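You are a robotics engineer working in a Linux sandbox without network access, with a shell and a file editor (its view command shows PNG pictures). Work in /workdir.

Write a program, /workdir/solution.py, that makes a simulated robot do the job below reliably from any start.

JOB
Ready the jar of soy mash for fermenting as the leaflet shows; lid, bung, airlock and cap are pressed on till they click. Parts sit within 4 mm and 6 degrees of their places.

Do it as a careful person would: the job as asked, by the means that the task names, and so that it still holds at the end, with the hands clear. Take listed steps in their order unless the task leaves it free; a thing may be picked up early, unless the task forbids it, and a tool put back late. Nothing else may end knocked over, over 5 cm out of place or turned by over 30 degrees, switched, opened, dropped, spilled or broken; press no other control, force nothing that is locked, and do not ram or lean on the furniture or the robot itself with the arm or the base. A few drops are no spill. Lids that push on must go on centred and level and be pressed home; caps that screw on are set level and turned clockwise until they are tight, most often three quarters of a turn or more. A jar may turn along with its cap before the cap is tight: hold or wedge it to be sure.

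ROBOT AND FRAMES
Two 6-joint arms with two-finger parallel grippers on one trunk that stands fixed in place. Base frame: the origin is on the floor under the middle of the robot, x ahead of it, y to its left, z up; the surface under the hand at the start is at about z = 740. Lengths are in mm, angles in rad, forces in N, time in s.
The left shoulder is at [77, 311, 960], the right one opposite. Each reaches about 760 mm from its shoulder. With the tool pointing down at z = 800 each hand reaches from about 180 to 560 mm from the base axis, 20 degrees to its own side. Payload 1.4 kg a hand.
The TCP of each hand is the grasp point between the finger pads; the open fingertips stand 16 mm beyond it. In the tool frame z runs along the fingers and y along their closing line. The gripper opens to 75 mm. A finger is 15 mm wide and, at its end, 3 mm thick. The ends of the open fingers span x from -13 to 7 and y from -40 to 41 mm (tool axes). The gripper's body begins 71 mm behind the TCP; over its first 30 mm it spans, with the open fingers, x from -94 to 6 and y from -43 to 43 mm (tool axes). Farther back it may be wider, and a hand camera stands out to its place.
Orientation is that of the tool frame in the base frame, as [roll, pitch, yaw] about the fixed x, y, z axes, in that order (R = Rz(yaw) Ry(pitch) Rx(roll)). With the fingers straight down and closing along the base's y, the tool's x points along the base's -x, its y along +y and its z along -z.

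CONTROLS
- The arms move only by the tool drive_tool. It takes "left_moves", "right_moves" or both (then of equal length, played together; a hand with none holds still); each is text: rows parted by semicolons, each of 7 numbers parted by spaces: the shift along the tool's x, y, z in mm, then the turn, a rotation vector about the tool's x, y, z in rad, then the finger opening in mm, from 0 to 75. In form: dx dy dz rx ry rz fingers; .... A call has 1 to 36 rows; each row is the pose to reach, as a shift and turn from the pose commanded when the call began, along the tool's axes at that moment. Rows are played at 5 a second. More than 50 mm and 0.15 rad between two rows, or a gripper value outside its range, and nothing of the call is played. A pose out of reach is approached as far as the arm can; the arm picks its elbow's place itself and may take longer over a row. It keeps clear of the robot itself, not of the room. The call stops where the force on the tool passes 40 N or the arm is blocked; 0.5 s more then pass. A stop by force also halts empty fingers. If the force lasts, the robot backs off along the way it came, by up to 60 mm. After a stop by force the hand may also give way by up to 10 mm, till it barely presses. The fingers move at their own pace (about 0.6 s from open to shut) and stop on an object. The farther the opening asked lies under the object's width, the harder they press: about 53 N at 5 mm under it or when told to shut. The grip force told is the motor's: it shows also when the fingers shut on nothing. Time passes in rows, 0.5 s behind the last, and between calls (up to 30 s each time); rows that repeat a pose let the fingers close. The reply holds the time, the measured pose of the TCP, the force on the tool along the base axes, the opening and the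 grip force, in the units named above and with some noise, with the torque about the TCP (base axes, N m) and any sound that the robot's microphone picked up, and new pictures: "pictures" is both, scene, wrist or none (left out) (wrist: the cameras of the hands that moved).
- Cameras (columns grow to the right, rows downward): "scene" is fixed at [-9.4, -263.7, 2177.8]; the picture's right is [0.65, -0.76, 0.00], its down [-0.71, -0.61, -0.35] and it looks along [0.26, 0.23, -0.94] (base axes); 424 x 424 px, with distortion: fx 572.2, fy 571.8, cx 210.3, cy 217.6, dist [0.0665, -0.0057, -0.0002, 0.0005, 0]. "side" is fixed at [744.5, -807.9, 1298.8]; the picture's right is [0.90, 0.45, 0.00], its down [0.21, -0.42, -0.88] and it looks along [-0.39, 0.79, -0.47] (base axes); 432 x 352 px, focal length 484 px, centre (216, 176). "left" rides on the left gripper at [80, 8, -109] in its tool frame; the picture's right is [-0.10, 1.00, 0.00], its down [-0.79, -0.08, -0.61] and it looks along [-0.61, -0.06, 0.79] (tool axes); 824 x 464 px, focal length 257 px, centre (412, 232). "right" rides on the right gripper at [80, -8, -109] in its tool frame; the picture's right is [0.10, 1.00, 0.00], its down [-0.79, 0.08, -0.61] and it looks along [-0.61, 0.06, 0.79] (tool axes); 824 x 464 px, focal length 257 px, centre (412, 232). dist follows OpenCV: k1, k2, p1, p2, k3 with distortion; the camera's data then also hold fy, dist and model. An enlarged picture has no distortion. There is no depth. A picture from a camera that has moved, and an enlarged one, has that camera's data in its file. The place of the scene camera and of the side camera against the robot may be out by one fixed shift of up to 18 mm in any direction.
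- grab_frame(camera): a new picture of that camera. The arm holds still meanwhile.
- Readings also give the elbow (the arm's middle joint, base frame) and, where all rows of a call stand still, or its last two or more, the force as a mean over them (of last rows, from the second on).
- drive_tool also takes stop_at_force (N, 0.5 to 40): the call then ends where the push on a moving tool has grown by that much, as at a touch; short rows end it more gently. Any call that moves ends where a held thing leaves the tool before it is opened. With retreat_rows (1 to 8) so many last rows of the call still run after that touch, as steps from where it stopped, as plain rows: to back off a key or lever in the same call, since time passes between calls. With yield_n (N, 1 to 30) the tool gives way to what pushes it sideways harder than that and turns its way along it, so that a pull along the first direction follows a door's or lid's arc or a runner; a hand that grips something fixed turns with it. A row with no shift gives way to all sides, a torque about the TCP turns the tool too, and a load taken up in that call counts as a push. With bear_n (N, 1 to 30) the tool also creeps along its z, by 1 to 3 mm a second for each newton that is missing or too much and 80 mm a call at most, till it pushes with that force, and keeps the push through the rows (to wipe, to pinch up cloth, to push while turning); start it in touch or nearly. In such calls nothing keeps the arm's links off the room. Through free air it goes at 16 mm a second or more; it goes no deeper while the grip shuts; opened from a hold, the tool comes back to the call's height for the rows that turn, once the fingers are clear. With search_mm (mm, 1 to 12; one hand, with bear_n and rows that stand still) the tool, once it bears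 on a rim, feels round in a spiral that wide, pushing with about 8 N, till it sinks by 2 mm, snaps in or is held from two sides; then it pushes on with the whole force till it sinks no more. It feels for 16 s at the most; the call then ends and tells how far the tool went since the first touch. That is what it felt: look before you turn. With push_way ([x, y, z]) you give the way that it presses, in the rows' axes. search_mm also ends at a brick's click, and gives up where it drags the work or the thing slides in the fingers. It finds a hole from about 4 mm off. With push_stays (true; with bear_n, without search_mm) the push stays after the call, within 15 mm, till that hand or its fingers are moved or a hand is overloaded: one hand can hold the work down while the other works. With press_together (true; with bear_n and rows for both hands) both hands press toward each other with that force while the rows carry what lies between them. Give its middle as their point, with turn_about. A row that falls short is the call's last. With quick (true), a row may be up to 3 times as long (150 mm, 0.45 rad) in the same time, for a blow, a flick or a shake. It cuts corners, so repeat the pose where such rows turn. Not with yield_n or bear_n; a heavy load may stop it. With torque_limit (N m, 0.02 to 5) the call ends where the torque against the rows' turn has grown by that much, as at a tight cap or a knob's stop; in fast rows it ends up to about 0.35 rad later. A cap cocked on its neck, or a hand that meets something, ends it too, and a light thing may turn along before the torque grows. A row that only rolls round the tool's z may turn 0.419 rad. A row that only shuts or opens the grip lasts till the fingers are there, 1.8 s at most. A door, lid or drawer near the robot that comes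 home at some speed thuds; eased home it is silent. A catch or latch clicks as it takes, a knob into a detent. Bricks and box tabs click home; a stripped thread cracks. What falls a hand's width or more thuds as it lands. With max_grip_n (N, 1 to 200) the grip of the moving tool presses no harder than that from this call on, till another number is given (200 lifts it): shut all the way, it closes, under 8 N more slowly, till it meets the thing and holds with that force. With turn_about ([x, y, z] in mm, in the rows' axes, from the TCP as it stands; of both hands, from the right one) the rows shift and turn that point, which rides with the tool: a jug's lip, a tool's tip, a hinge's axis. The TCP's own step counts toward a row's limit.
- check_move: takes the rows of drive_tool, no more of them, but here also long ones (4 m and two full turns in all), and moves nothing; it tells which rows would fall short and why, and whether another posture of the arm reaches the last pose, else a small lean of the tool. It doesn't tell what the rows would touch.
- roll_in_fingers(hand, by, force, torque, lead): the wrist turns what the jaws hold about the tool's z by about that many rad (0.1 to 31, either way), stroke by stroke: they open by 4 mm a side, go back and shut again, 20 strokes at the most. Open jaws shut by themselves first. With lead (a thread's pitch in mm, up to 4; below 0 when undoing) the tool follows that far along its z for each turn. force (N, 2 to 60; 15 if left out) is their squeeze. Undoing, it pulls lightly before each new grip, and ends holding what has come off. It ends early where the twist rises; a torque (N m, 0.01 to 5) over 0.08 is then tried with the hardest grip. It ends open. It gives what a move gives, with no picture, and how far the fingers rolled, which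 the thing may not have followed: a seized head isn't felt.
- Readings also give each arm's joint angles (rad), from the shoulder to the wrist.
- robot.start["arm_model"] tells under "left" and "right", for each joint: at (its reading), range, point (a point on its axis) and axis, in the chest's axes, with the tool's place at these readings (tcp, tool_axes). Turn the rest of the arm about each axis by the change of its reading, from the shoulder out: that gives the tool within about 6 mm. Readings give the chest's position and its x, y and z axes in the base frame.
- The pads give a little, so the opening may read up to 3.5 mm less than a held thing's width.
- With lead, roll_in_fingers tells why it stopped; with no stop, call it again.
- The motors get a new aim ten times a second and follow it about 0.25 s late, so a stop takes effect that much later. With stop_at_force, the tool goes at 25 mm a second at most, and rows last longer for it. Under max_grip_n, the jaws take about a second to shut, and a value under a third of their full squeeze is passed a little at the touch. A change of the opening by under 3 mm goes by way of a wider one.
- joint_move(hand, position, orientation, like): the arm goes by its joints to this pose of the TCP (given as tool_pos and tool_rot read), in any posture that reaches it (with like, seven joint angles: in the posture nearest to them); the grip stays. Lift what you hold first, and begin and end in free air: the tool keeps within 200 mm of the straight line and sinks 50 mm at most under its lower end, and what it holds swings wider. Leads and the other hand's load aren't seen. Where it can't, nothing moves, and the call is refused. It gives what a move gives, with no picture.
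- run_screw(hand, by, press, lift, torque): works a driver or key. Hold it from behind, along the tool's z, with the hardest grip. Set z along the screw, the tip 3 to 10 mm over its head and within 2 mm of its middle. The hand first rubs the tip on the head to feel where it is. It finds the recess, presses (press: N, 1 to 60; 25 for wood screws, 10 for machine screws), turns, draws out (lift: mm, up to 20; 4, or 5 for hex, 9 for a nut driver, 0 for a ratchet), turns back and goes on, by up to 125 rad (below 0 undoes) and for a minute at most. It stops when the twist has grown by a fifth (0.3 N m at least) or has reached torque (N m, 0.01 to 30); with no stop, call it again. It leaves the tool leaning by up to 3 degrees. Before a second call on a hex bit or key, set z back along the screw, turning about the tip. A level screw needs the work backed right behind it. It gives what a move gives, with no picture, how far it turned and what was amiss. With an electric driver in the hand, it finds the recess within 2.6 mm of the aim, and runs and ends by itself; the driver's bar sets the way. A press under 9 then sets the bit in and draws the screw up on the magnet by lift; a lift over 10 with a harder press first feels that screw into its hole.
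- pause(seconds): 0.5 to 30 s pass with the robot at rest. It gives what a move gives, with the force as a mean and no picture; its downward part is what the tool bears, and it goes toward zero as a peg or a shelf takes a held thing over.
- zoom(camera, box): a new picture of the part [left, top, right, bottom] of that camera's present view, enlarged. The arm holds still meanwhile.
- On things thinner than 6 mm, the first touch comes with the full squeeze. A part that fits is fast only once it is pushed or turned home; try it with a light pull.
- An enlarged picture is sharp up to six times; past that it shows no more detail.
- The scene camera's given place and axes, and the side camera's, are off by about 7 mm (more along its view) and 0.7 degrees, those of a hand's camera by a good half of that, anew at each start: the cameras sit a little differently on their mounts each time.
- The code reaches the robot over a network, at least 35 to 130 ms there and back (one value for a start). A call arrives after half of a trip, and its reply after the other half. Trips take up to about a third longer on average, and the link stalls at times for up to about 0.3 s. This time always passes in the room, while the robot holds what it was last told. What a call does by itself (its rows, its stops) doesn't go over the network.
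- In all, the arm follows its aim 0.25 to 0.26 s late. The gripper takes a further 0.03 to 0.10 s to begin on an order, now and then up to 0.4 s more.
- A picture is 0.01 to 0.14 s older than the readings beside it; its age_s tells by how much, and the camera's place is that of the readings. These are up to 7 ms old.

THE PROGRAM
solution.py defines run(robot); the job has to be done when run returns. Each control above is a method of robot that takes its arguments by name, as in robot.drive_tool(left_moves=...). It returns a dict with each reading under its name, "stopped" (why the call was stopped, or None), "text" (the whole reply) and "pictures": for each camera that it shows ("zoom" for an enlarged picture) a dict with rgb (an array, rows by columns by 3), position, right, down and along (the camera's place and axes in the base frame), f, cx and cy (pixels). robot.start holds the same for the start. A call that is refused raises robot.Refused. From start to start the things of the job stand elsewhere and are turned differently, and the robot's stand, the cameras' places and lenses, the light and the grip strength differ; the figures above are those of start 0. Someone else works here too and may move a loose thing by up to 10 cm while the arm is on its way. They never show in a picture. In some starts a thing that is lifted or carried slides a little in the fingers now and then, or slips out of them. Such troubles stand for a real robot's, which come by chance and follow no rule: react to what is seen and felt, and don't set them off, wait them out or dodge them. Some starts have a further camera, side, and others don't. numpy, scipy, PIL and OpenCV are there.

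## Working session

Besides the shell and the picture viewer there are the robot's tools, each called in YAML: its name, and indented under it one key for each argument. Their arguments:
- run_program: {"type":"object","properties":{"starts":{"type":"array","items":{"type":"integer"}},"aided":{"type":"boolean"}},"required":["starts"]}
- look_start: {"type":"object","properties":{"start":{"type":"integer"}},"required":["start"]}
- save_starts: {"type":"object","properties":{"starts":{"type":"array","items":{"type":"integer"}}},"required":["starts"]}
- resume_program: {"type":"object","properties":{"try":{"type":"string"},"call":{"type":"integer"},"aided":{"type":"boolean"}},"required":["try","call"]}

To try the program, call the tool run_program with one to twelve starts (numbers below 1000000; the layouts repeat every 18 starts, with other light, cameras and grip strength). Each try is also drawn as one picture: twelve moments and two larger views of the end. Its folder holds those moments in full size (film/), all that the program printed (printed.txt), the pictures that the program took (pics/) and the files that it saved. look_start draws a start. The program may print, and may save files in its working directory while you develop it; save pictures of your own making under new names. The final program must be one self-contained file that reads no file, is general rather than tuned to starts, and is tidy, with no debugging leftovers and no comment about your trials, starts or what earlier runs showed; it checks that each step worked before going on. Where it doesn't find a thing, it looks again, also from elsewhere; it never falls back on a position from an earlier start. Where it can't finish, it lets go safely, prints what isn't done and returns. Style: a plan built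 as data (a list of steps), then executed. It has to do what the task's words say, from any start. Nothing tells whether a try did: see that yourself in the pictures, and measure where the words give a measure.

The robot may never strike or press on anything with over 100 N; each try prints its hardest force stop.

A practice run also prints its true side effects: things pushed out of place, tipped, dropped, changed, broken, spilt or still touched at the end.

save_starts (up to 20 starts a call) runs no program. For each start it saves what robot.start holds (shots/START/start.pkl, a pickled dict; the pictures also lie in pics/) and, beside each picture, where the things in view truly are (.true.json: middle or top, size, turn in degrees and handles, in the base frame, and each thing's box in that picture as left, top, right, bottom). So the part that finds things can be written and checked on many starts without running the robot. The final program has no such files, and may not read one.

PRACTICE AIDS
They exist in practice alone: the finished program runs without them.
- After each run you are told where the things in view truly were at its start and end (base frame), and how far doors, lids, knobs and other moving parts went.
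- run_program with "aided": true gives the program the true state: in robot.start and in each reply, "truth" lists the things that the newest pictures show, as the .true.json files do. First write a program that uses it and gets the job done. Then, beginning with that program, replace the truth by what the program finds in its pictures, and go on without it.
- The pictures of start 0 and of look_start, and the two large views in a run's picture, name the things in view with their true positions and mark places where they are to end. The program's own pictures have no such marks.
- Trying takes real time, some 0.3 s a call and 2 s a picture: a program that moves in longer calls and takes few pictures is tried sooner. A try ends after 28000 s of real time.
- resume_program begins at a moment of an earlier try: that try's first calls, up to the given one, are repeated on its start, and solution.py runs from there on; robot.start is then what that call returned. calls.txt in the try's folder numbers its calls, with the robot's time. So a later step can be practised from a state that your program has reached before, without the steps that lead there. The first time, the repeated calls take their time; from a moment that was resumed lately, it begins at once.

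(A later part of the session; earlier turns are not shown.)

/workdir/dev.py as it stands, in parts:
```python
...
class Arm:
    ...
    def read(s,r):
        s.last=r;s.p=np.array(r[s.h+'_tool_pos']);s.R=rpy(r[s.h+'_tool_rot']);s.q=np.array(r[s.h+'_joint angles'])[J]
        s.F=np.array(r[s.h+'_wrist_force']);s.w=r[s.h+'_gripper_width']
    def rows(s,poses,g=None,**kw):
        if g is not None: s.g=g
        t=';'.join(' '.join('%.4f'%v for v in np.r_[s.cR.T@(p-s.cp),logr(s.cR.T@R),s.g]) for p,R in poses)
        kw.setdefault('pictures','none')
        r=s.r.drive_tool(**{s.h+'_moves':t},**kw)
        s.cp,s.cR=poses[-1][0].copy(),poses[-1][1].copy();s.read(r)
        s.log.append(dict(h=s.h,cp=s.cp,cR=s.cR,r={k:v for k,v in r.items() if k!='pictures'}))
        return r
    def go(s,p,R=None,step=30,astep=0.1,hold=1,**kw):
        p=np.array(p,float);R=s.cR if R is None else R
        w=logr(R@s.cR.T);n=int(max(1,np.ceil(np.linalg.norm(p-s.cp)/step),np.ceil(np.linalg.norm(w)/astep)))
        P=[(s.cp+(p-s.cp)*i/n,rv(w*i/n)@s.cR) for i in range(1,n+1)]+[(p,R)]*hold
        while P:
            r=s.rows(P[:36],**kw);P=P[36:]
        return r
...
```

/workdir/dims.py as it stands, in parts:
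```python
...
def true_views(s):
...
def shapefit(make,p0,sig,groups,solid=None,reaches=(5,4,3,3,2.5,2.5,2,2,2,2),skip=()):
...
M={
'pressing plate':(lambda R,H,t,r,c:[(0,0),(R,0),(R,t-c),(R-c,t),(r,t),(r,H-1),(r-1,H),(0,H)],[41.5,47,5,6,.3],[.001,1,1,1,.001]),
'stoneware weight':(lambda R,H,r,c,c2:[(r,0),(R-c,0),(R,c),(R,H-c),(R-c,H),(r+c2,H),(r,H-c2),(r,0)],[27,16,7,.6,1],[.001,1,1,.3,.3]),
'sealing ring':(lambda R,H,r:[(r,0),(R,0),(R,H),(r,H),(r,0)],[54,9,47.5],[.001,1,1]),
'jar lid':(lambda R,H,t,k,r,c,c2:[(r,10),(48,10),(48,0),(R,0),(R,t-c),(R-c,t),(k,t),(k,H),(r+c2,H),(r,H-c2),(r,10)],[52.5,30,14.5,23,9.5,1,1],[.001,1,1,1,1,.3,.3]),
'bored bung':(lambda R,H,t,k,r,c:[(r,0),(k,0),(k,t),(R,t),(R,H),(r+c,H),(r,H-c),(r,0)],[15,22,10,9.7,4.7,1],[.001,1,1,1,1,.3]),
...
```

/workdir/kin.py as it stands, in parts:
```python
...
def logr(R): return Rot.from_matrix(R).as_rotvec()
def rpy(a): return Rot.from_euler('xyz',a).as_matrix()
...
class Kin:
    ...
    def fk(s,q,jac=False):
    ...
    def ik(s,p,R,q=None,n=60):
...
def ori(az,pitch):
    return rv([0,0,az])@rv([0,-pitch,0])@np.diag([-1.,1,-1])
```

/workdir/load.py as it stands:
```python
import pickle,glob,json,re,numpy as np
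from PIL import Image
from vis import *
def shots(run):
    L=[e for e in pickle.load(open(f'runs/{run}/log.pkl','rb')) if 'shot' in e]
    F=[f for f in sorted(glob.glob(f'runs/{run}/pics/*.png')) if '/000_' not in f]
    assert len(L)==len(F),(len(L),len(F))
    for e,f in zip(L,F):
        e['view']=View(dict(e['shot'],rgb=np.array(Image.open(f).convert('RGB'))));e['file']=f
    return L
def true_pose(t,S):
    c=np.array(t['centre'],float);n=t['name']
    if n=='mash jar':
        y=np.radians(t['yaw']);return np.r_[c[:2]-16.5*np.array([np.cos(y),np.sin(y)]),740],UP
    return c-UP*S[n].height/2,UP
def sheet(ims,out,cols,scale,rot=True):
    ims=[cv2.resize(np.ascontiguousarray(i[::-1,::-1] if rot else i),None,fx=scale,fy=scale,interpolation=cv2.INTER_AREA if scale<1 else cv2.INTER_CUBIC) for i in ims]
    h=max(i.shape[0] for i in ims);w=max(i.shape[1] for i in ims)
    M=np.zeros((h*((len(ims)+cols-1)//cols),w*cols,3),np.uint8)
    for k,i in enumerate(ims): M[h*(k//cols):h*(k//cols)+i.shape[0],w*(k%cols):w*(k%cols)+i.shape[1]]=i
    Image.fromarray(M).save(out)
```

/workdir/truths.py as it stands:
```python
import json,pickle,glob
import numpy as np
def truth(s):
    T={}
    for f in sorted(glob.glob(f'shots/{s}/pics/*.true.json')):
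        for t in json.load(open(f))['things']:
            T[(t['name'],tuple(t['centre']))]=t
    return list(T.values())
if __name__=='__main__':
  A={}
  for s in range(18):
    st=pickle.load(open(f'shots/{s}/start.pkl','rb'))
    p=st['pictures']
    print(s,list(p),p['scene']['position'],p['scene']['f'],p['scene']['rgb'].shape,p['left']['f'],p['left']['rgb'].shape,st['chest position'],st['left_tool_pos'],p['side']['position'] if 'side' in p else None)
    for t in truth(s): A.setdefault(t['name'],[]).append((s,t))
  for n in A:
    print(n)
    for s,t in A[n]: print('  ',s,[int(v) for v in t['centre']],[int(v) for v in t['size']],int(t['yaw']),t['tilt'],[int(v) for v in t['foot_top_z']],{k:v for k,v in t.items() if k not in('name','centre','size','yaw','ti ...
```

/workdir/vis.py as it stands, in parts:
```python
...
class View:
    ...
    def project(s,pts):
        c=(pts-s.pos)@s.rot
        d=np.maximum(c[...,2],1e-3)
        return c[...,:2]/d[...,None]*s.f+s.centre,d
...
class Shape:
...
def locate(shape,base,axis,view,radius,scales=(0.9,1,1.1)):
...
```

View /tmp/a.png

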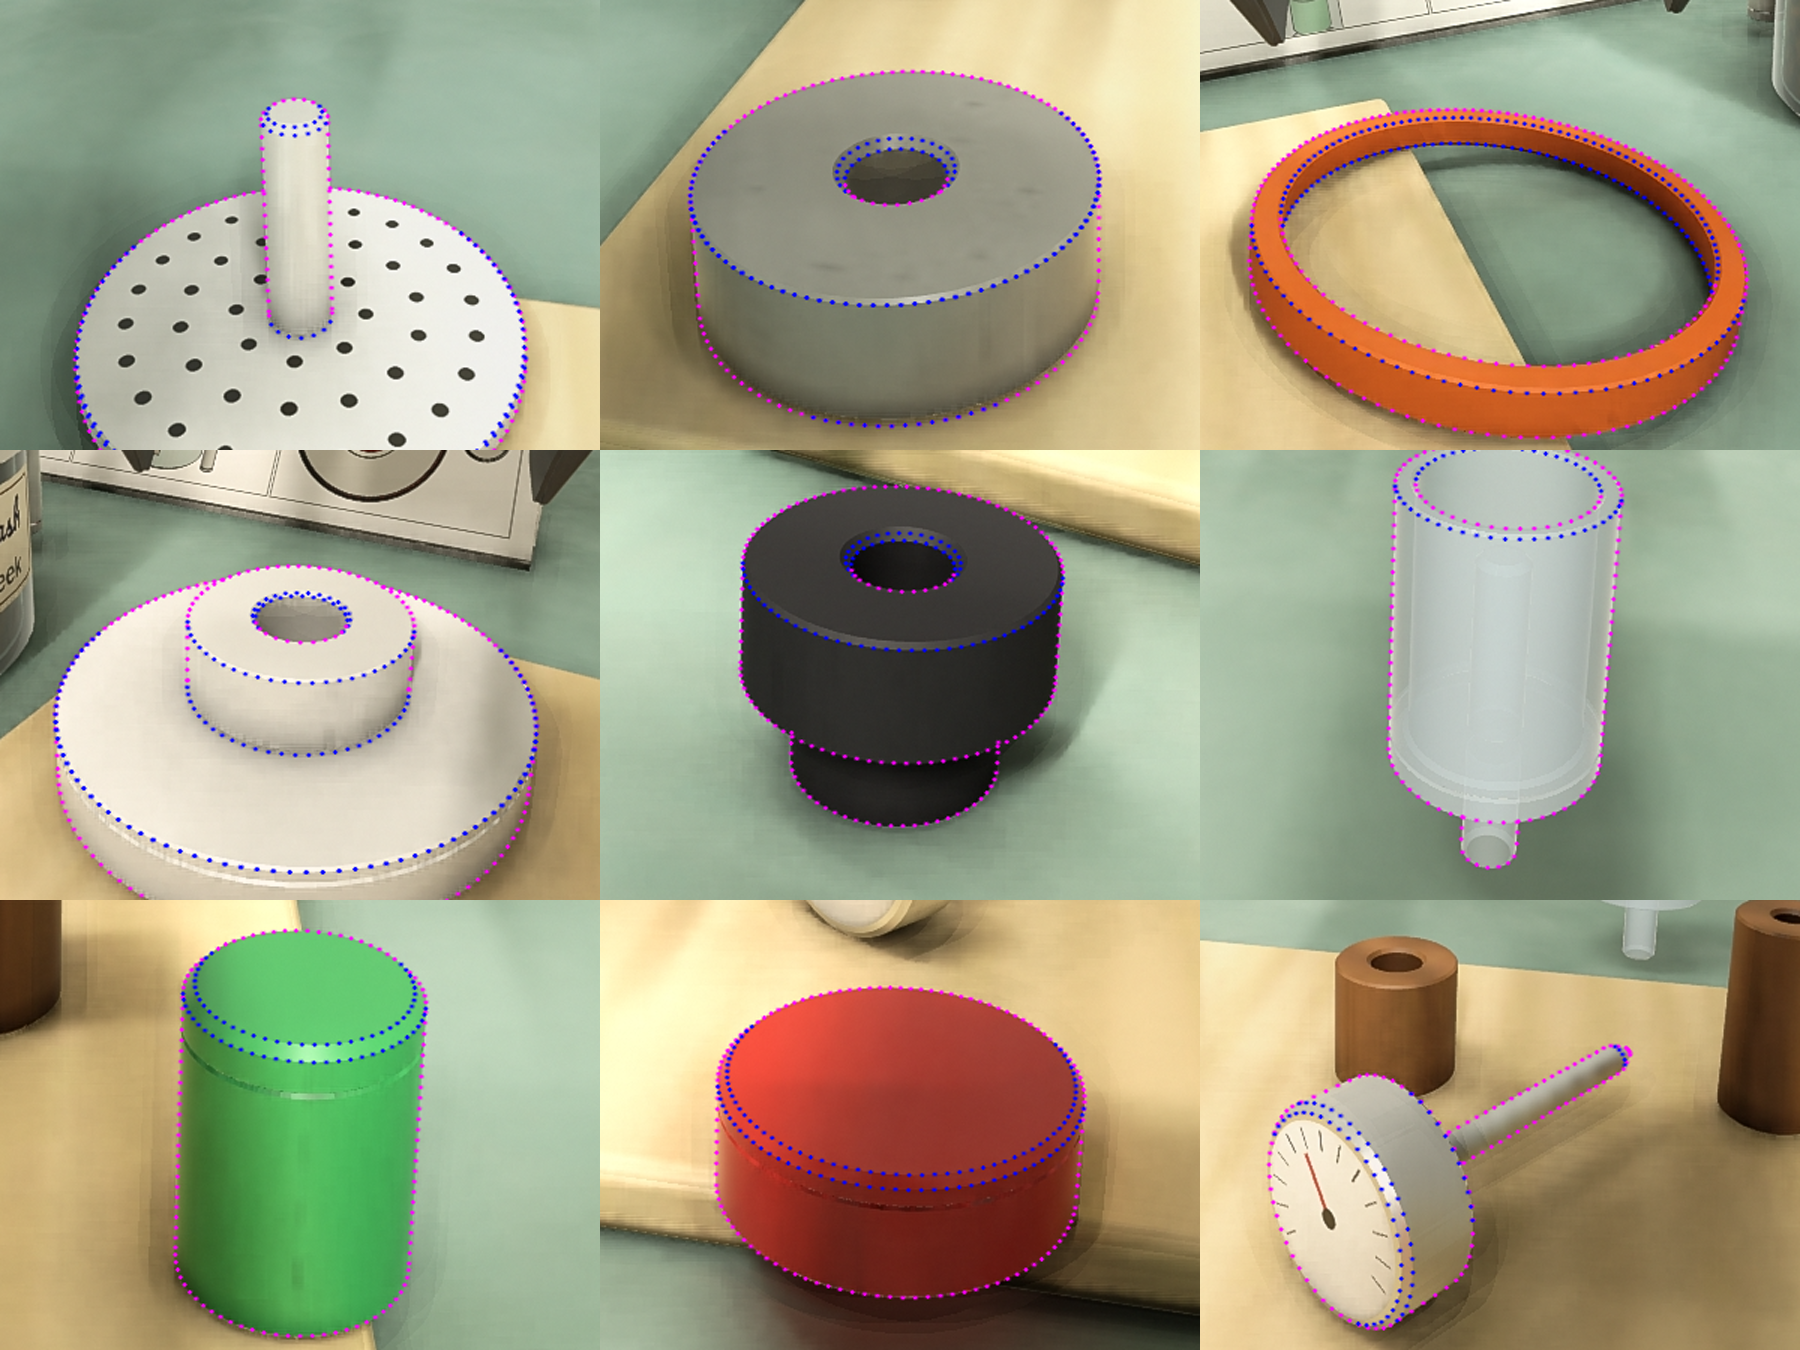

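```bash
cd /workdir; cat > t3.py <<'E'
from dims import *
band=lambda R,z0,z1:[(R,z0),(R,z1)]
solid=lambda R,z0,z1:[(0,0),(R-1.5,0),(R-1.5,z1),(0,z1)]
ims=[]
for s in (1,2,9,17):
    L=true_views(s);V=[e['view'] for e in L];T={t['name']:t for t in truth(s)}
    def vis(c): return [v for v in V if np.linalg.norm(v.pos-c)<420 and 40<v.project(c)[0][0]<790 and 20<v.project(c)[0][1]<(190 if 200<v.project(c)[0][0]<620 else 400)]
    zs=[]
    for n in('sealing ring','jar lid'):
        mk,p0,sg=M[n];c=np.array(T[n]['centre']);p0={'sealing ring':[54,8,48.2],'jar lid':[52.5,29,12.9,25,10.3,0.01,.6]}[n];b=c-[0,0,p0[1]/2-.5]
        W=vis(c);sh=Shape(mk(*p0));b=locate(sh,b,UP,W[0],12,(1,))[1];b,a,q=fit(sh,b,UP,W,(6,5,4,3,2))
        p,ps,sh=shapefit(mk,p0,[1]+[.001]*(len(p0)-1),[(b,a,W)],reaches=(2,2,2));print(s,n,len(W),p[0],ps[0][0]-c+[0,0,p0[1]/2-.5],np.degrees(ps[0][1][:2]));zs.append(ps[0][0][2]-751)
    t=T['mash jar'];y=np.radians(t['yaw']);d=np.array([np.cos(y),np.sin(y),0]);b0=np.r_[t['centre'][:2],740]-16.5*d
    W=vis(b0+[0,0,70]);sh=Shape(band(54.3,66,75),solid(54.3,66,75));b=locate(sh,b0,UP,W[0],12,(1,))[1];b,a,q=fit(sh,b,UP,W,(6,5,4,3,2),tilt=.02)
    p,ps,sh=shapefit(band,[54.3,66,75],[1,.001,1],[(b,a,W)],solid,reaches=(3,2,2,2));b,a=ps[0];print(s,'band',len(W),p,b-b0,'table dz',np.mean(zs),np.degrees(a[:2]))
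    sl=lambda R,H,r:[(0,0),(R,0),(R,H),(r,H),(r,20),(0,20)]
    sb=b+d*78.5+[0,0,8];W=[v for v in vis(sb+[0,0,40]) if (v.pos-b)@d>60];sh=Shape(sl(8,67,4));sb=locate(sh,sb,UP,W[0],8,(1,))[1];sb,sa,q=fit(sh,sb,UP,W,(5,4,3,2),tilt=.02)
    p,ps,sh=shapefit(sl,[8,67,4],[1,3,1],[(sb,sa,W)],reaches=(3,3,2,2));e=ps[0][0]-b;print(s,'sleeve',len(W),p,np.hypot(*e[:2]),e[2],e[2]+p[1],np.degrees(np.arctan2(e[1],e[0])),t['yaw'])
    if s in(1,17):
        v=min(vis(b+[0,0,90]),key=lambda v:np.linalg.norm(v.pos-b));pic=v;u=v.project(b+[0,0,70])[0].astype(int);x0,y0=max(0,u[0]-130),max(0,u[1]-100)
        im=cv2.resize(v.rgb.astype(np.uint8)[y0:y0+200,x0:x0+260],None,fx=3.5,fy=3.5,interpolation=cv2.INTER_CUBIC)
        for r,z in((47.5,120),(44,120),(53,100),(48,72),(53,2)):
            an=np.linspace(0,6.28,50)
            for q in v.project(b+np.c_[r*np.cos(an),r*np.sin(an),z+0*an])[0]: cv2.circle(im,tuple(((q-[x0,y0]+.5)*3.5).astype(int).tolist()),1,(255,0,255),-1)
        ims.append(im)
sheet(ims,'/tmp/a.png',2,1)
E
export OMP_NUM_THREADS=1; time python3 t3.py
```

```text
1 sealing ring 20 54.03130860127144 [-17.7    3.96  -5.29] [ 0.6 -0. ]
1 jar lid 6 52.70344735035143 [-16.94   2.02  -5.21] [ 0.72 -0.  ]
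1 band 13 [53.86 66.   73.58] [-18.28   2.95   2.  ] table dz -5.502632229551466 [ 1.   -0.12]
1 sleeve 11 [ 7.97 66.59  2.63] 79.2620834468945 0.9891067646527745 67.58142464161705 -85.35373463712438 -87.0
2 sealing ring 31 53.92871597879278 [-3.41  2.36 -6.96] [ 0.68 -0.03]
2 jar lid 19 52.4549640599156 [-2.16  1.89 -7.12] [0.62 0.03]
2 band 29 [53.91 66.   77.39] [ -5.67   2.29 -12.18] table dz -7.291013817092278 [ 2.   -0.32]
2 sleeve 11 [ 7.79 66.15  2.68] 80.04763884813487 14.300249823853505 80.45323463963975 -79.4103388069726 -82.0
9 sealing ring 23 53.58919920052244 [-3.68 -4.68 -6.54] [0.99 0.05]
9 jar lid 13 52.377032411162624 [-7.22 -3.92 -6.48] [0.69 0.2 ]
9 band 16 [53.12 66.   77.37] [ -8.09  -3.41 -12.15] table dz -6.761454271534831 [ 2.01 -0.38]
9 sleeve 9 [ 7.71 66.16  2.55] 79.0734934169681 15.230402632857249 81.38970943232982 -97.68544432273488 -99.0
17 sealing ring 27 53.79941797119282 [-10.73  -0.57  -5.23] [0.53 0.1 ]
17 jar lid 17 52.68766975209003 [-10.55  -1.25  -5.02] [0.51 0.21]
17 band 22 [53.72 66.   77.64] [-12.57  -0.14 -10.83] table dz -5.376520016816528 [ 1.9  -0.59]
17 sleeve 11 [ 7.85 65.41  2.73] 79.86865878651035 15.48953335984038 80.90009849540158 -96.58910738686426 -98.0
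real	0m20.356s
user	0m18.965s
sys	0m1.294s
```

View /tmp/a.png

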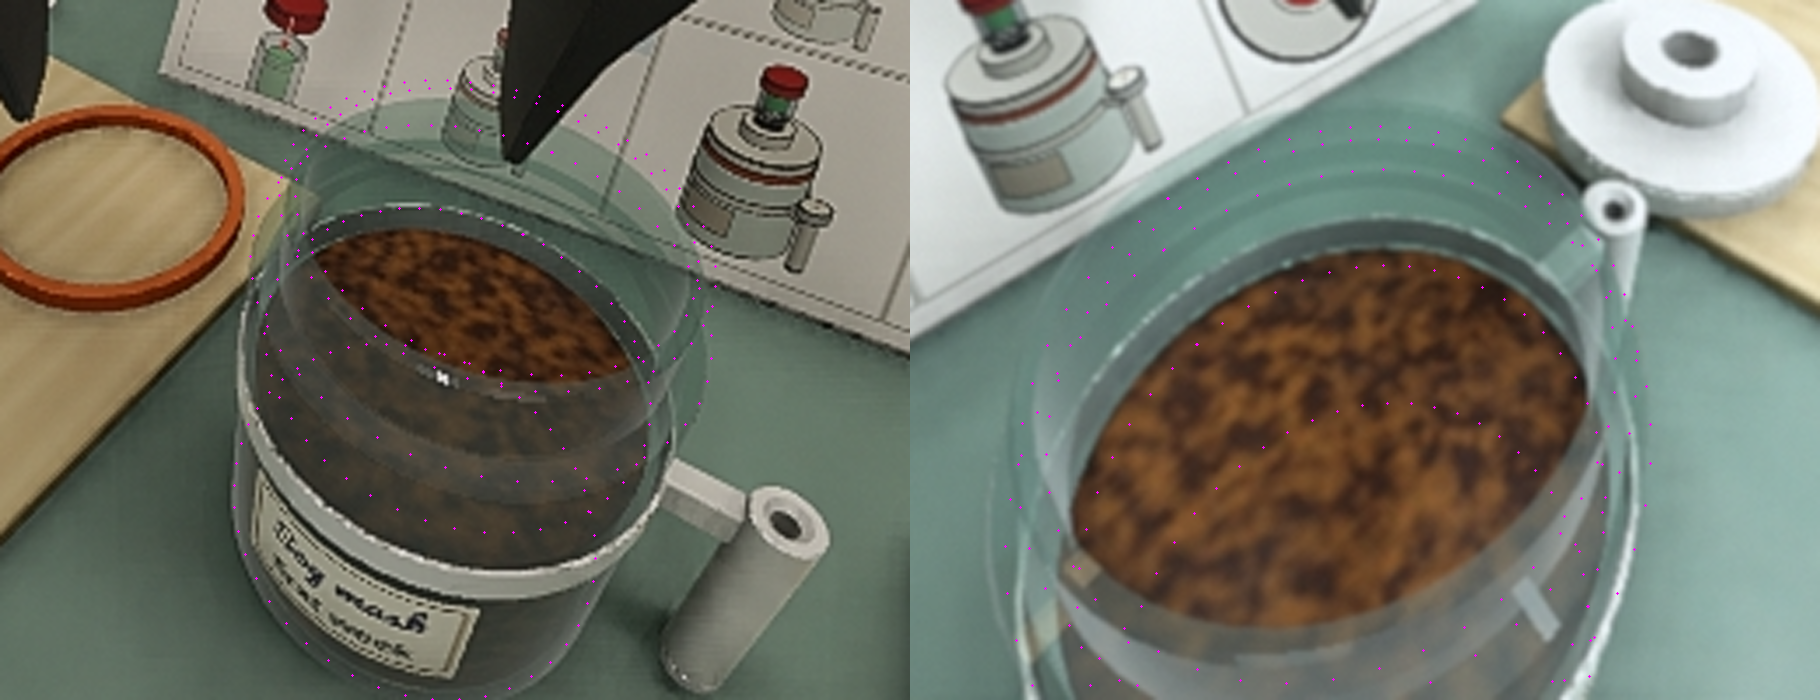

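```bash
cd /workdir
cat > t4.py <<'E'
import pickle,numpy as np
from kin import *
np.set_printoptions(suppress=True,precision=1,linewidth=220)
for s in (1,2,9,17):
  st=pickle.load(open(f'shots/{s}/start.pkl','rb'));L=pickle.load(open(f'runs/006_start{s}/log.pkl','rb'))
  for h in('right','left'):
    k=Kin(st,h);Q=[];C=[];N=[]
    for e in L:
        if e['h']!=h or 'cp' not in e: continue
        r=e['r'];qj=np.array(r[h+'_joint angles'])[J]
        q,_=k.ik(np.array(r[h+'_tool_pos']),rpy(r[h+'_tool_rot']),qj);qc,_=k.ik(e['cp'],e['cR'],qj);Q.append(q);C.append(qc);N.append(q-qj)
    Q,C=np.array(Q),np.array(C);E=(C-Q)[1:]*1000;D=np.diff(Q,axis=0)*1000;out=[]
    for j in range(6):
        ok=abs(D[:,j])>4;A=np.c_[np.ones(len(E)),np.sign(D[:,j])][ok];x=np.linalg.lstsq(A,E[ok,j],rcond=None)[0];out.append('%5.1f±%4.1f(%.1f)'%(*x,(E[ok,j]-A@x).std()))
    print(s,h[0],' '.join(out),np.std(N,0)*1000)
  if s==17:
    for i in range(5,25): print(E[i],D[i].round(),Q[i+1].round(2))
E
python3 t4.py
```

```text
1 r  -1.0± 4.6(1.7)   1.3±12.0(5.9)  -3.7±10.9(7.6)   0.2± 7.5(6.6)  -0.2± 7.3(3.1)  -0.2± 7.4(3.0) [0.8 0.9 1.2 1.3 0.8 0.8]
1 l  -1.0± 5.4(2.5)   0.2±11.4(6.0)  -3.3±11.4(9.2)   2.8± 6.8(8.7)  -0.4± 7.5(4.8)  -0.1± 6.0(2.7) [0.7 0.9 1.2 1.3 1.  0.9]
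2 r  -0.7± 4.6(3.9)   1.6±10.3(6.0)  -2.9± 9.8(6.1)  -0.3± 6.8(5.2)   0.2± 7.4(4.1)   0.2± 5.8(4.8) [0.9 1.  1.4 1.1 0.8 1. ]
2 l  -1.8± 4.0(3.5)   1.9± 9.2(4.7)  -4.5±10.3(6.4)   3.4± 9.4(5.3)   0.3± 6.5(4.8)  -0.8± 5.0(4.7) [0.8 0.7 1.2 1.1 1.  1. ]
9 r   0.4± 4.8(2.5)   1.6±10.0(6.3)  -2.8± 9.5(6.9)   1.1± 8.0(5.1)   0.1± 6.7(3.7)   1.0± 6.0(3.2) [0.8 1.1 1.2 1.2 0.9 0.8]
9 l  -0.7± 4.7(2.3)   0.2± 9.5(5.0)  -2.4± 9.4(9.9)   1.1± 8.2(6.7)  -1.0± 8.0(3.6)  -0.5± 7.6(3.0) [0.7 0.8 1.5 1.3 1.  1. ]
17 r  -0.1± 3.5(2.4)   1.1±11.5(5.3)  -1.5±10.4(6.6)  -0.5± 6.0(6.0)   0.7± 7.6(3.3)  -0.6± 7.5(3.0) [0.8 0.9 1.2 1.1 1.  1. ]
17 l  -0.3± 5.1(2.3)  -0.1±11.2(4.8)  -2.2±10.0(6.5)   2.2± 5.7(6.7)   0.1± 8.1(3.1)  -1.4± 7.1(3.0) [0.7 1.1 1.4 1.2 1.  1. ]
[  2.5  12.4 -16.7   1.3 -12.4  -8.5] [ 646.  282.  -20. -762. -504.  -76.] [ 0.1  0.4  1.6  0.6  1.1 -0.6]
[  4.5  16.5 -14.6  13.6   3.4   7.2] [ 176.  172. -628.  645.  496.  413.] [ 0.3  0.6  1.   1.2  1.6 -0.2]
[  3.6  27.2 -34.9  21.   -8.9  -6.5] [ 219.  382. -372.  -11. -240. -154.] [ 0.5  0.9  0.6  1.2  1.3 -0.3]
[ -9.4 -15.9  12.1  -8.6   2.    3.1] [-341. -994. 1295. -288.   66.  181.] [ 0.2 -0.   1.9  0.9  1.4 -0.1]
[-4.2 -9.2  5.  -2.7  7.   2.6] [ -3. -10.  34. -18.   3.  33.] [ 0.2 -0.1  2.   0.9  1.4 -0.1]
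[  0.5 -10.3   8.1  -4.3   7.7   5.8] [  5. -21.  16. -21.  -0.   9.] [ 0.2 -0.1  2.   0.9  1.4 -0.1]
[ -8.1   4.   -5.9   7.7 -12.8  -6.9] [-380.  271. -451.   36. -231. -409.] [-0.2  0.2  1.5  0.9  1.2 -0.5]
[ 8.7 -8.8  9.8 -9.  12.9 11.1] [ 618. -292.  529. -127.  348.  538.] [ 0.4 -0.1  2.1  0.8  1.5  0. ]
[  2.4  14.9 -16.8   9.4   9.3   6.6] [ 277.  363. -501.   91.  498.  650.] [0.7 0.3 1.6 0.9 2.  0.7]
[  3.2  14.7   8.7 -14.9   7.5   4.5] [  82.   17.  150. -164.  229.  139.] [0.8 0.3 1.7 0.7 2.2 0.8]
[  2.9 -13.9   7.3 -15.6  10.9  -0.2] [  1.  -1.  77. -68.   5.  32.] [0.8 0.3 1.8 0.7 2.2 0.8]
[  4.7 -12.  -12.3  -0.   -5.7   1. ] [ 1. -7.  0. 13. -2.  2.] [0.8 0.3 1.8 0.7 2.2 0.8]
[ -4.2  -9.6   7.   -3.  -10.7  -9.7] [ -441.  -175.   232.   -64. -1219. -1544.] [ 0.3  0.1  2.   0.6  1.  -0.7]
[ -4.5 -13.5  -5.5   2.1  10.9  10.5] [-325.  -47. -301.  304.  333.  491.] [ 0.   0.1  1.7  0.9  1.4 -0.2]
[  5.8  12.6 -12.    7.2  -5.1 -10.2] [  67.  235. -202.  150.  -96. -427.] [ 0.1  0.3  1.5  1.1  1.3 -0.6]
[ -3.7 -11.9   6.9  -7.1  -9.5   5.7] [ -65. -590.  572. -177. -263.   13.] [ 0.  -0.3  2.1  0.9  1.  -0.6]
[ -0.2   6.7 -13.8   7.1  -1.8  -4.1] [-27.  33. -15.  29. -20. -50.] [-0.  -0.3  2.1  0.9  1.  -0.7]
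[  7.6   8.7 -12.1   8.1   4.8   3.9] [ 15.  34. -53.  25.   7.   6.] [ 0.  -0.2  2.   1.   1.  -0.7]
[-8.6 18.3 -2.2 -3.1 -6.1  1.5] [-445.  263.  163. -584.   -7.   83.] [-0.4  0.   2.2  0.4  1.  -0.6]
[  7.5  11.  -11.4   9.8   9.5   8.8] [1102.   59. -185.  230.  982. 1246.] [0.7 0.1 2.  0.6 2.  0.7]
```

```bash
cd /workdir; cat > t5.py <<'E'
import pickle,numpy as np
from kin import *
np.set_printoptions(suppress=True,precision=1,linewidth=220)
for s in (1,2,9,17):
  st=pickle.load(open(f'shots/{s}/start.pkl','rb'));L=pickle.load(open(f'runs/006_start{s}/log.pkl','rb'))
  for h in('right','left'):
    k=Kin(st,h);E=[];T=[]
    for e in L:
        if e['h']!=h or 'cp' not in e: continue
        r=e['r'];qj=np.array(r[h+'_joint angles'])[J]
        q,_=k.ik(np.array(r[h+'_tool_pos']),rpy(r[h+'_tool_rot']),qj);qc,_=k.ik(e['cp'],e['cR'],qj);Jm=k.fk(q,True)[2]
        E.append(qc-q);T.append(Jm[:3].T@r[h+'_wrist_force']/1000+Jm[3:].T@r[h+'_ft_torque'])
    E,T=np.array(E),np.array(T)
    print(s,h,' '.join('%6.1f %5.2f(%.2f)'%(*np.polyfit(E[:,j],T[:,j],1),(T[:,j]-np.polyval(np.polyfit(E[:,j],T[:,j],1),E[:,j])).std()) for j in range(6)))
E
python3 t5.py; python3 - <<'E'
import sys; sys.path.insert(0,'/workdir')
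import os; os.chdir('/workdir')
from load import *
L=shots('006_start2');F=[e for e in L if e['name']=='fingers']
for e in F[::4]:
    v=e['view'];print(e['h'],e['w'],np.round(e['R'].T@(v.pos-e['p']),2),np.round(e['R'].T@v.rot,4).T,v.f,v.centre,v.size)
print([e['w'] for e in F])
E
```

```text
1 right  -27.3 -0.07(0.21)   24.3  0.04(0.31)  -73.3 -0.12(0.52)   51.2  0.03(0.50)    3.0  0.03(0.09)   -5.9  0.00(0.06)
1 left  -14.9  0.00(0.25)   25.3  0.11(0.35)  -64.9  0.02(0.61)   55.1  0.06(0.47)    0.1 -0.01(0.10)   -5.4  0.01(0.07)
2 right  -26.1 -0.06(0.22)   25.0  0.05(0.31)  -76.2 -0.10(0.63)   48.1  0.06(0.62)    3.9  0.02(0.11)   -4.2  0.00(0.06)
2 left   -5.1 -0.02(0.22)   13.2  0.04(0.36)  -62.6 -0.17(0.61)   34.5  0.01(0.52)   -0.8  0.00(0.09)   -3.6  0.00(0.07)
9 right  -26.4 -0.04(0.25)   28.5  0.06(0.32)  -73.4 -0.15(0.54)   43.9  0.05(0.57)    1.4  0.03(0.12)   -3.7  0.01(0.06)
9 left  -15.6  0.01(0.26)   13.2  0.13(0.41)  -46.7  0.09(0.81)   28.5  0.14(0.65)    3.6 -0.01(0.10)   -6.0  0.00(0.07)
17 right  -27.3 -0.02(0.20)   22.4  0.12(0.29)  -69.4  0.15(0.54)   48.1  0.17(0.56)    3.2  0.01(0.09)   -6.9  0.00(0.04)
17 left  -27.8 -0.02(0.26)   14.5  0.13(0.35)  -65.3  0.03(0.54)   36.1  0.05(0.52)    1.5  0.02(0.13)   -6.8 -0.01(0.07)
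right 75.0 [  80.7    -6.85 -108.07] [[ 0.0983  0.9952 -0.001 ]
 [-0.787   0.0771 -0.6121]
 [-0.609   0.061   0.7908]] 627.8 [367.5 199.8] [824 464]
left 74.8 [  79.78    7.39 -108.57] [[-9.640e-02  9.953e-01  1.000e-04]
 [-7.875e-01 -7.630e-02 -6.115e-01]
 [-6.087e-01 -5.900e-02  7.912e-01]] 627.8 [367.5 199.8] [824 464]
[75.0, 40.0, 12.0, 0.0, 74.8, 40.1, 12.0, 0.3]
```

```bash
cd /workdir; cat > solution.py <<'E'
import sys,os,time
sys.path.insert(0,'/workdir')
from dev import *
def run(robot):
    np.set_printoptions(suppress=True,linewidth=200,precision=1)
    log=[];a=Arm(robot,'right',log);out=open('out.txt','w');sys.stdout=out
    def show(tag):
        q,_=a.k.ik(a.p,a.R,a.q);qc,_=a.k.ik(a.cp,a.cR,a.q);Jm=a.k.fk(q,True)[2];tau=Jm[:3].T@a.F/1000
        print(tag,a.p,np.degrees(logr(a.R@R0.T)),'F',a.F,a.last['right_ft_torque'],'dq',((qc-q)*1000).round(),'tau',tau,a.last['stopped'] or '')
    R0=ori(0.3,0.7)
    a.go([560,-420,900],ori(-0.2,0.5),g=0);R0=ori(-0.2,0.7)
    a.go([600,-480,790],R0);show('free')
    for z in (765,755,745,735,720,700,680):
        a.go([600,-480,z],step=5);show('z%d'%z)
    a.go([600,-480,790]);a.go([600,-480,750],step=5);show('free')
    while a.F[2]<2.5 and a.cp[2]>725: a.go(a.cp-[0,0,3]);show('touch')
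    q0,_=a.k.ik(a.p,a.R,a.q);Jm=a.k.fk(q0,True)[2];K=np.array([80,80,80,10,10,10.]);f0=0
    for f in (4,8,12,16,20,25,12,0):
        P=[a.k.fk(q0+Jm[:3].T@[0,0,-x]/1000/K) for x in np.linspace(f0,f,7)[1:]];f0=f
        a.rows(P+P[-1:]*2);show('f%d'%f)
    a.go([600,-480,790],R0);show('free')
    a.go([600,-480,755],R0);show('free')
    r=a.rows([(a.cp,a.cR)]*30,bear_n=20,push_way=list(a.cR.T@[0,0,-1]));show('bear');print([l for l in r['text'].split('\n') if not l.startswith(('left','right_','chest'))])
    a.rows([(a.cp,a.cR)]*3);show('after')
    a.go(a.cp+[0,0,60]);show('up60')
    a.go(a.cp-[0,0,90],step=5,stop_at_force=6);show('stop6');print([l for l in a.last['text'].split('\n') if not l.startswith(('left','right_','chest'))])
    a.rows([(a.cp,a.cR)]*3);show('after')
    a.go(a.cp+[0,0,60]);show('up60')
    for p in ([500,-400,900],[400,-300,900]):
        r=robot.joint_move(hand='right',position=p,orientation=list(Rot.from_matrix(R0).as_euler('xyz')));a.read(r);a.cp,a.cR=np.array(p,float),R0;show('jm')
        a.rows([(a.cp,a.cR)]*3);show('after')
        r=robot.grab_frame(camera='right');a.read(r);pic=r['pictures']['right'];print(a.R.T@(pic['position']-a.p))
    out.close()
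E
```

```text
(no output)
```

run_program:
  starts: [0]
  aided: true

```text
start 0: the program crashed; ended at 27 s after 21 calls; force stops 1, the hardest at 40 N; side effects: none; picture: runs/007_start0/film.png
truly, at the start (base frame, mm): mash jar middle [522.0, 8.0, 800.0], turned 4.0 degrees; pressing plate middle [556.0, 442.0, 773.0], turned -173.0 degrees; stoneware weight middle [421.0, 416.0, 758.0], turned -91.0 degrees; stoneware weight middle [560.0, 283.0, 758.0], turned 146.0 degrees; sealing ring middle [487.0, 173.0, 753.0], turned 4.0 degrees; airlock float middle [476.0, -343.0, 764.0], turned 13.0 degrees; dial thermometer middle [482.0, -261.0, 766.0], turned -126.0 degrees; jar lid middle [521.0, -130.0, 765.0], turned -90.0 degrees; bored bung middle [338.0, -178.0, 751.0], turned 48.0 degrees; airlock middle [614.0, -285.0, 773.0], turned -167.0 degrees; airlock cap middle [393.0, -260.0, 757.0], turned 87.0 degrees; weight board middle [480.0, 321.0, 745.0], turned -91.0 degrees; airlock board middle [483.0, -210.0, 765.0], turned -90.0 degrees
truly, at the end (base frame, mm): mash jar middle [522.0, 8.0, 800.0], turned 4.0 degrees; pressing plate middle [556.0, 442.0, 773.0], turned -173.0 degrees; stoneware weight middle [421.0, 416.0, 758.0], turned -91.0 degrees; stoneware weight middle [560.0, 283.0, 758.0], turned 146.0 degrees; sealing ring middle [487.0, 173.0, 753.0], turned 4.0 degrees; airlock float middle [476.0, -343.0, 764.0], turned 13.0 degrees; dial thermometer middle [482.0, -261.0, 766.0], turned -126.0 degrees; jar lid middle [521.0, -130.0, 765.0], turned -90.0 degrees; bored bung middle [338.0, -178.0, 751.0], turned 48.0 degrees; airlock middle [614.0, -285.0, 773.0], turned -167.0 degrees; airlock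 cap middle [393.0, -260.0, 757.0], turned 87.0 degrees; airlock board middle [483.0, -210.0, 765.0], turned -90.0 degrees; weight board middle [480.0, 321.0, 745.0], turned -91.0 degrees
Traceback (most recent call last):
  File "solution.py", line 20, in run
    a.rows(P+P[-1:]*2);show('f%d'%f)
    ~~~~~~^^^^^^^^^^^^
  File "/workdir/dev.py", line 14, in rows
    r=s.r.drive_tool(**{s.h+'_moves':t},**kw)
Refused: row 1 steps farther than a row can; nothing moved
```

```bash
cd /workdir; cat runs/007_start0/out.txt
```

```text
free [ 602.9 -479.4  799.7] [-0.3 -0.6 -0. ] F [0.5 1.2 1.3] [0.03, 0.01, -0.04] dq [-4. 16.  6. -9. -4. -2.] tau [ 0.7 -0.7 -0.5 -0.2 -0.2  0.1] 
z765 [ 601.4 -480.5  772.4] [-0.3 -0.3 -0.1] F [0.3 1.2 1.6] [0.03, 0.05, -0.08] dq [-1. 15.  1. -8. -5. -1.] tau [ 0.7 -0.9 -0.5 -0.2 -0.2  0.1] 
z755 [ 601.8 -480.5  765.2] [-0.3 -0.3 -0.1] F [-3.4  1.4  3.8] [0.0, 0.01, -0.05] dq [ -2.  20.   4. -16.  -5.  -1.] tau [ 0.1 -1.4 -0.   0.3 -0.1  0. ] 
z745 [ 601.8 -480.5  764.3] [-0.2 -0.4 -0.1] F [-4.8  1.3  6.8] [0.01, 0.14, -0.03] dq [ -1.  41.   4. -38.  -3.  -0.] tau [-0.2 -2.8 -0.6  0.2 -0.   0. ] 
z735 [ 601.7 -480.5  763.5] [-0.2 -0.4 -0.1] F [-8.5  3.6 10.7] [-0.01, 0.2, -0.03] dq [ -1.  63.   2. -58.  -2.  -0.] tau [ 0.4 -4.1 -0.4  0.6 -0.2  0.1] 
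z720 [ 601.6 -480.6  761.9] [-0.1 -0.4 -0. ] F [-14.1   4.6  18.2] [0.02, 0.19, -0.01] dq [  0.  97.  -3. -87.   0.  -1.] tau [-0.1 -7.1 -0.9  0.9 -0.2  0.1] 
z700 [ 603.  -480.1  760.3] [ 0.6 -0.1  0.3] F [-21.4   6.2  26.5] [-0.01, 0.29, 0.01] dq [   2.  137.    6. -144.   13.   -2.] tau [ -0.5 -10.2  -1.1   1.6  -0.2   0.1] 
z680 [ 603.6 -478.2  765.3] [1.6 0.3 0.6] F [ 2.  -0.8  0.7] [0.08, 0.05, 0.01] dq [   3.  196.    8. -218.   28.   -5.] tau [-0.1 -0.8 -1.  -0.5  0.  -0. ] stopped in row 3 (right hand): the force on the tool passed its limit at 40 N (the readings are from after the stop); the commanded pose is now the measured one
free [ 605.5 -480.   838.7] [ 1.1 -0.8  0.4] F [1.  0.2 1. ] [0.06, 0.06, -0.03] dq [   4.  153.   95. -242.   24.   -6.] tau [ 0.3 -0.7 -0.6 -0.3 -0.1  0. ] 
touch [ 605.8 -480.   834.8] [ 1.2 -0.7  0.4] F [-0.3 -0.5  1.5] [0.04, 0.04, -0.01] dq [   4.  152.   96. -243.   26.   -6.] tau [-0.3 -0.8 -0.5 -0.2  0.1 -0. ] 
touch [ 606.  -480.4  832.6] [ 1.1 -0.8  0.4] F [-2.   0.1  0.2] [0.04, 0.07, -0.03] dq [   5.  156.   91. -240.   25.   -6.] tau [-0.3  0.1  0.5  0.4  0.1 -0. ] 
touch [ 606.4 -480.2  829.7] [ 1.1 -0.8  0.4] F [ 1.9 -0.3  2. ] [0.05, 0.02, -0.01] dq [   4.  157.   89. -239.   25.   -6.] tau [ 0.2 -1.4 -1.3 -0.6 -0.1  0. ] 
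touch [ 606.4 -480.4  827.2] [ 1.1 -0.8  0.4] F [0.9 0.1 0.4] [0.02, 0.03, -0.02] dq [   5.  160.   86. -239.   25.   -6.] tau [ 0.2 -0.3 -0.4 -0.2 -0.1  0. ] 
touch [ 606.4 -480.3  823.3] [ 1.1 -0.8  0.4] F [0. 0. 1.] [0.05, 0.04, 0.02] dq [   4.  161.   80. -234.   25.   -6.] tau [ 0.  -0.6 -0.4 -0.1 -0.   0. ] 
touch [ 605.4 -480.4  820.1] [ 1.1 -0.6  0.4] F [-1.6  0.8  2.2] [0.07, 0.06, 0.01] dq [   5.  166.   72. -233.   24.   -6.] tau [ 0.1 -1.  -0.2  0.1 -0.1  0. ] 
touch [ 606.1 -479.9  817.3] [ 1.1 -0.6  0.5] F [-0.1 -0.3  0.6] [-0.01, -0.02, 0.01] dq [   4.  166.   71. -233.   24.   -5.] tau [-0.2 -0.3 -0.2 -0.1  0.  -0. ] 
touch [ 606.2 -480.1  814. ] [ 1.1 -0.6  0.5] F [-0.5 -0.1  0. ] [0.06, 0.03, -0.01] dq [   4.  167.   68. -231.   25.   -5.] tau [-0.1  0.1  0.1  0.1  0.  -0. ] 
touch [ 606.6 -479.9  811.5] [ 1.1 -0.8  0.5] F [-0.6 -0.1  0.5] [0.04, 0.01, -0.01] dq [   4.  171.   62. -225.   26.   -5.] tau [-0.2 -0.2 -0.   0.1  0.  -0. ] 
```

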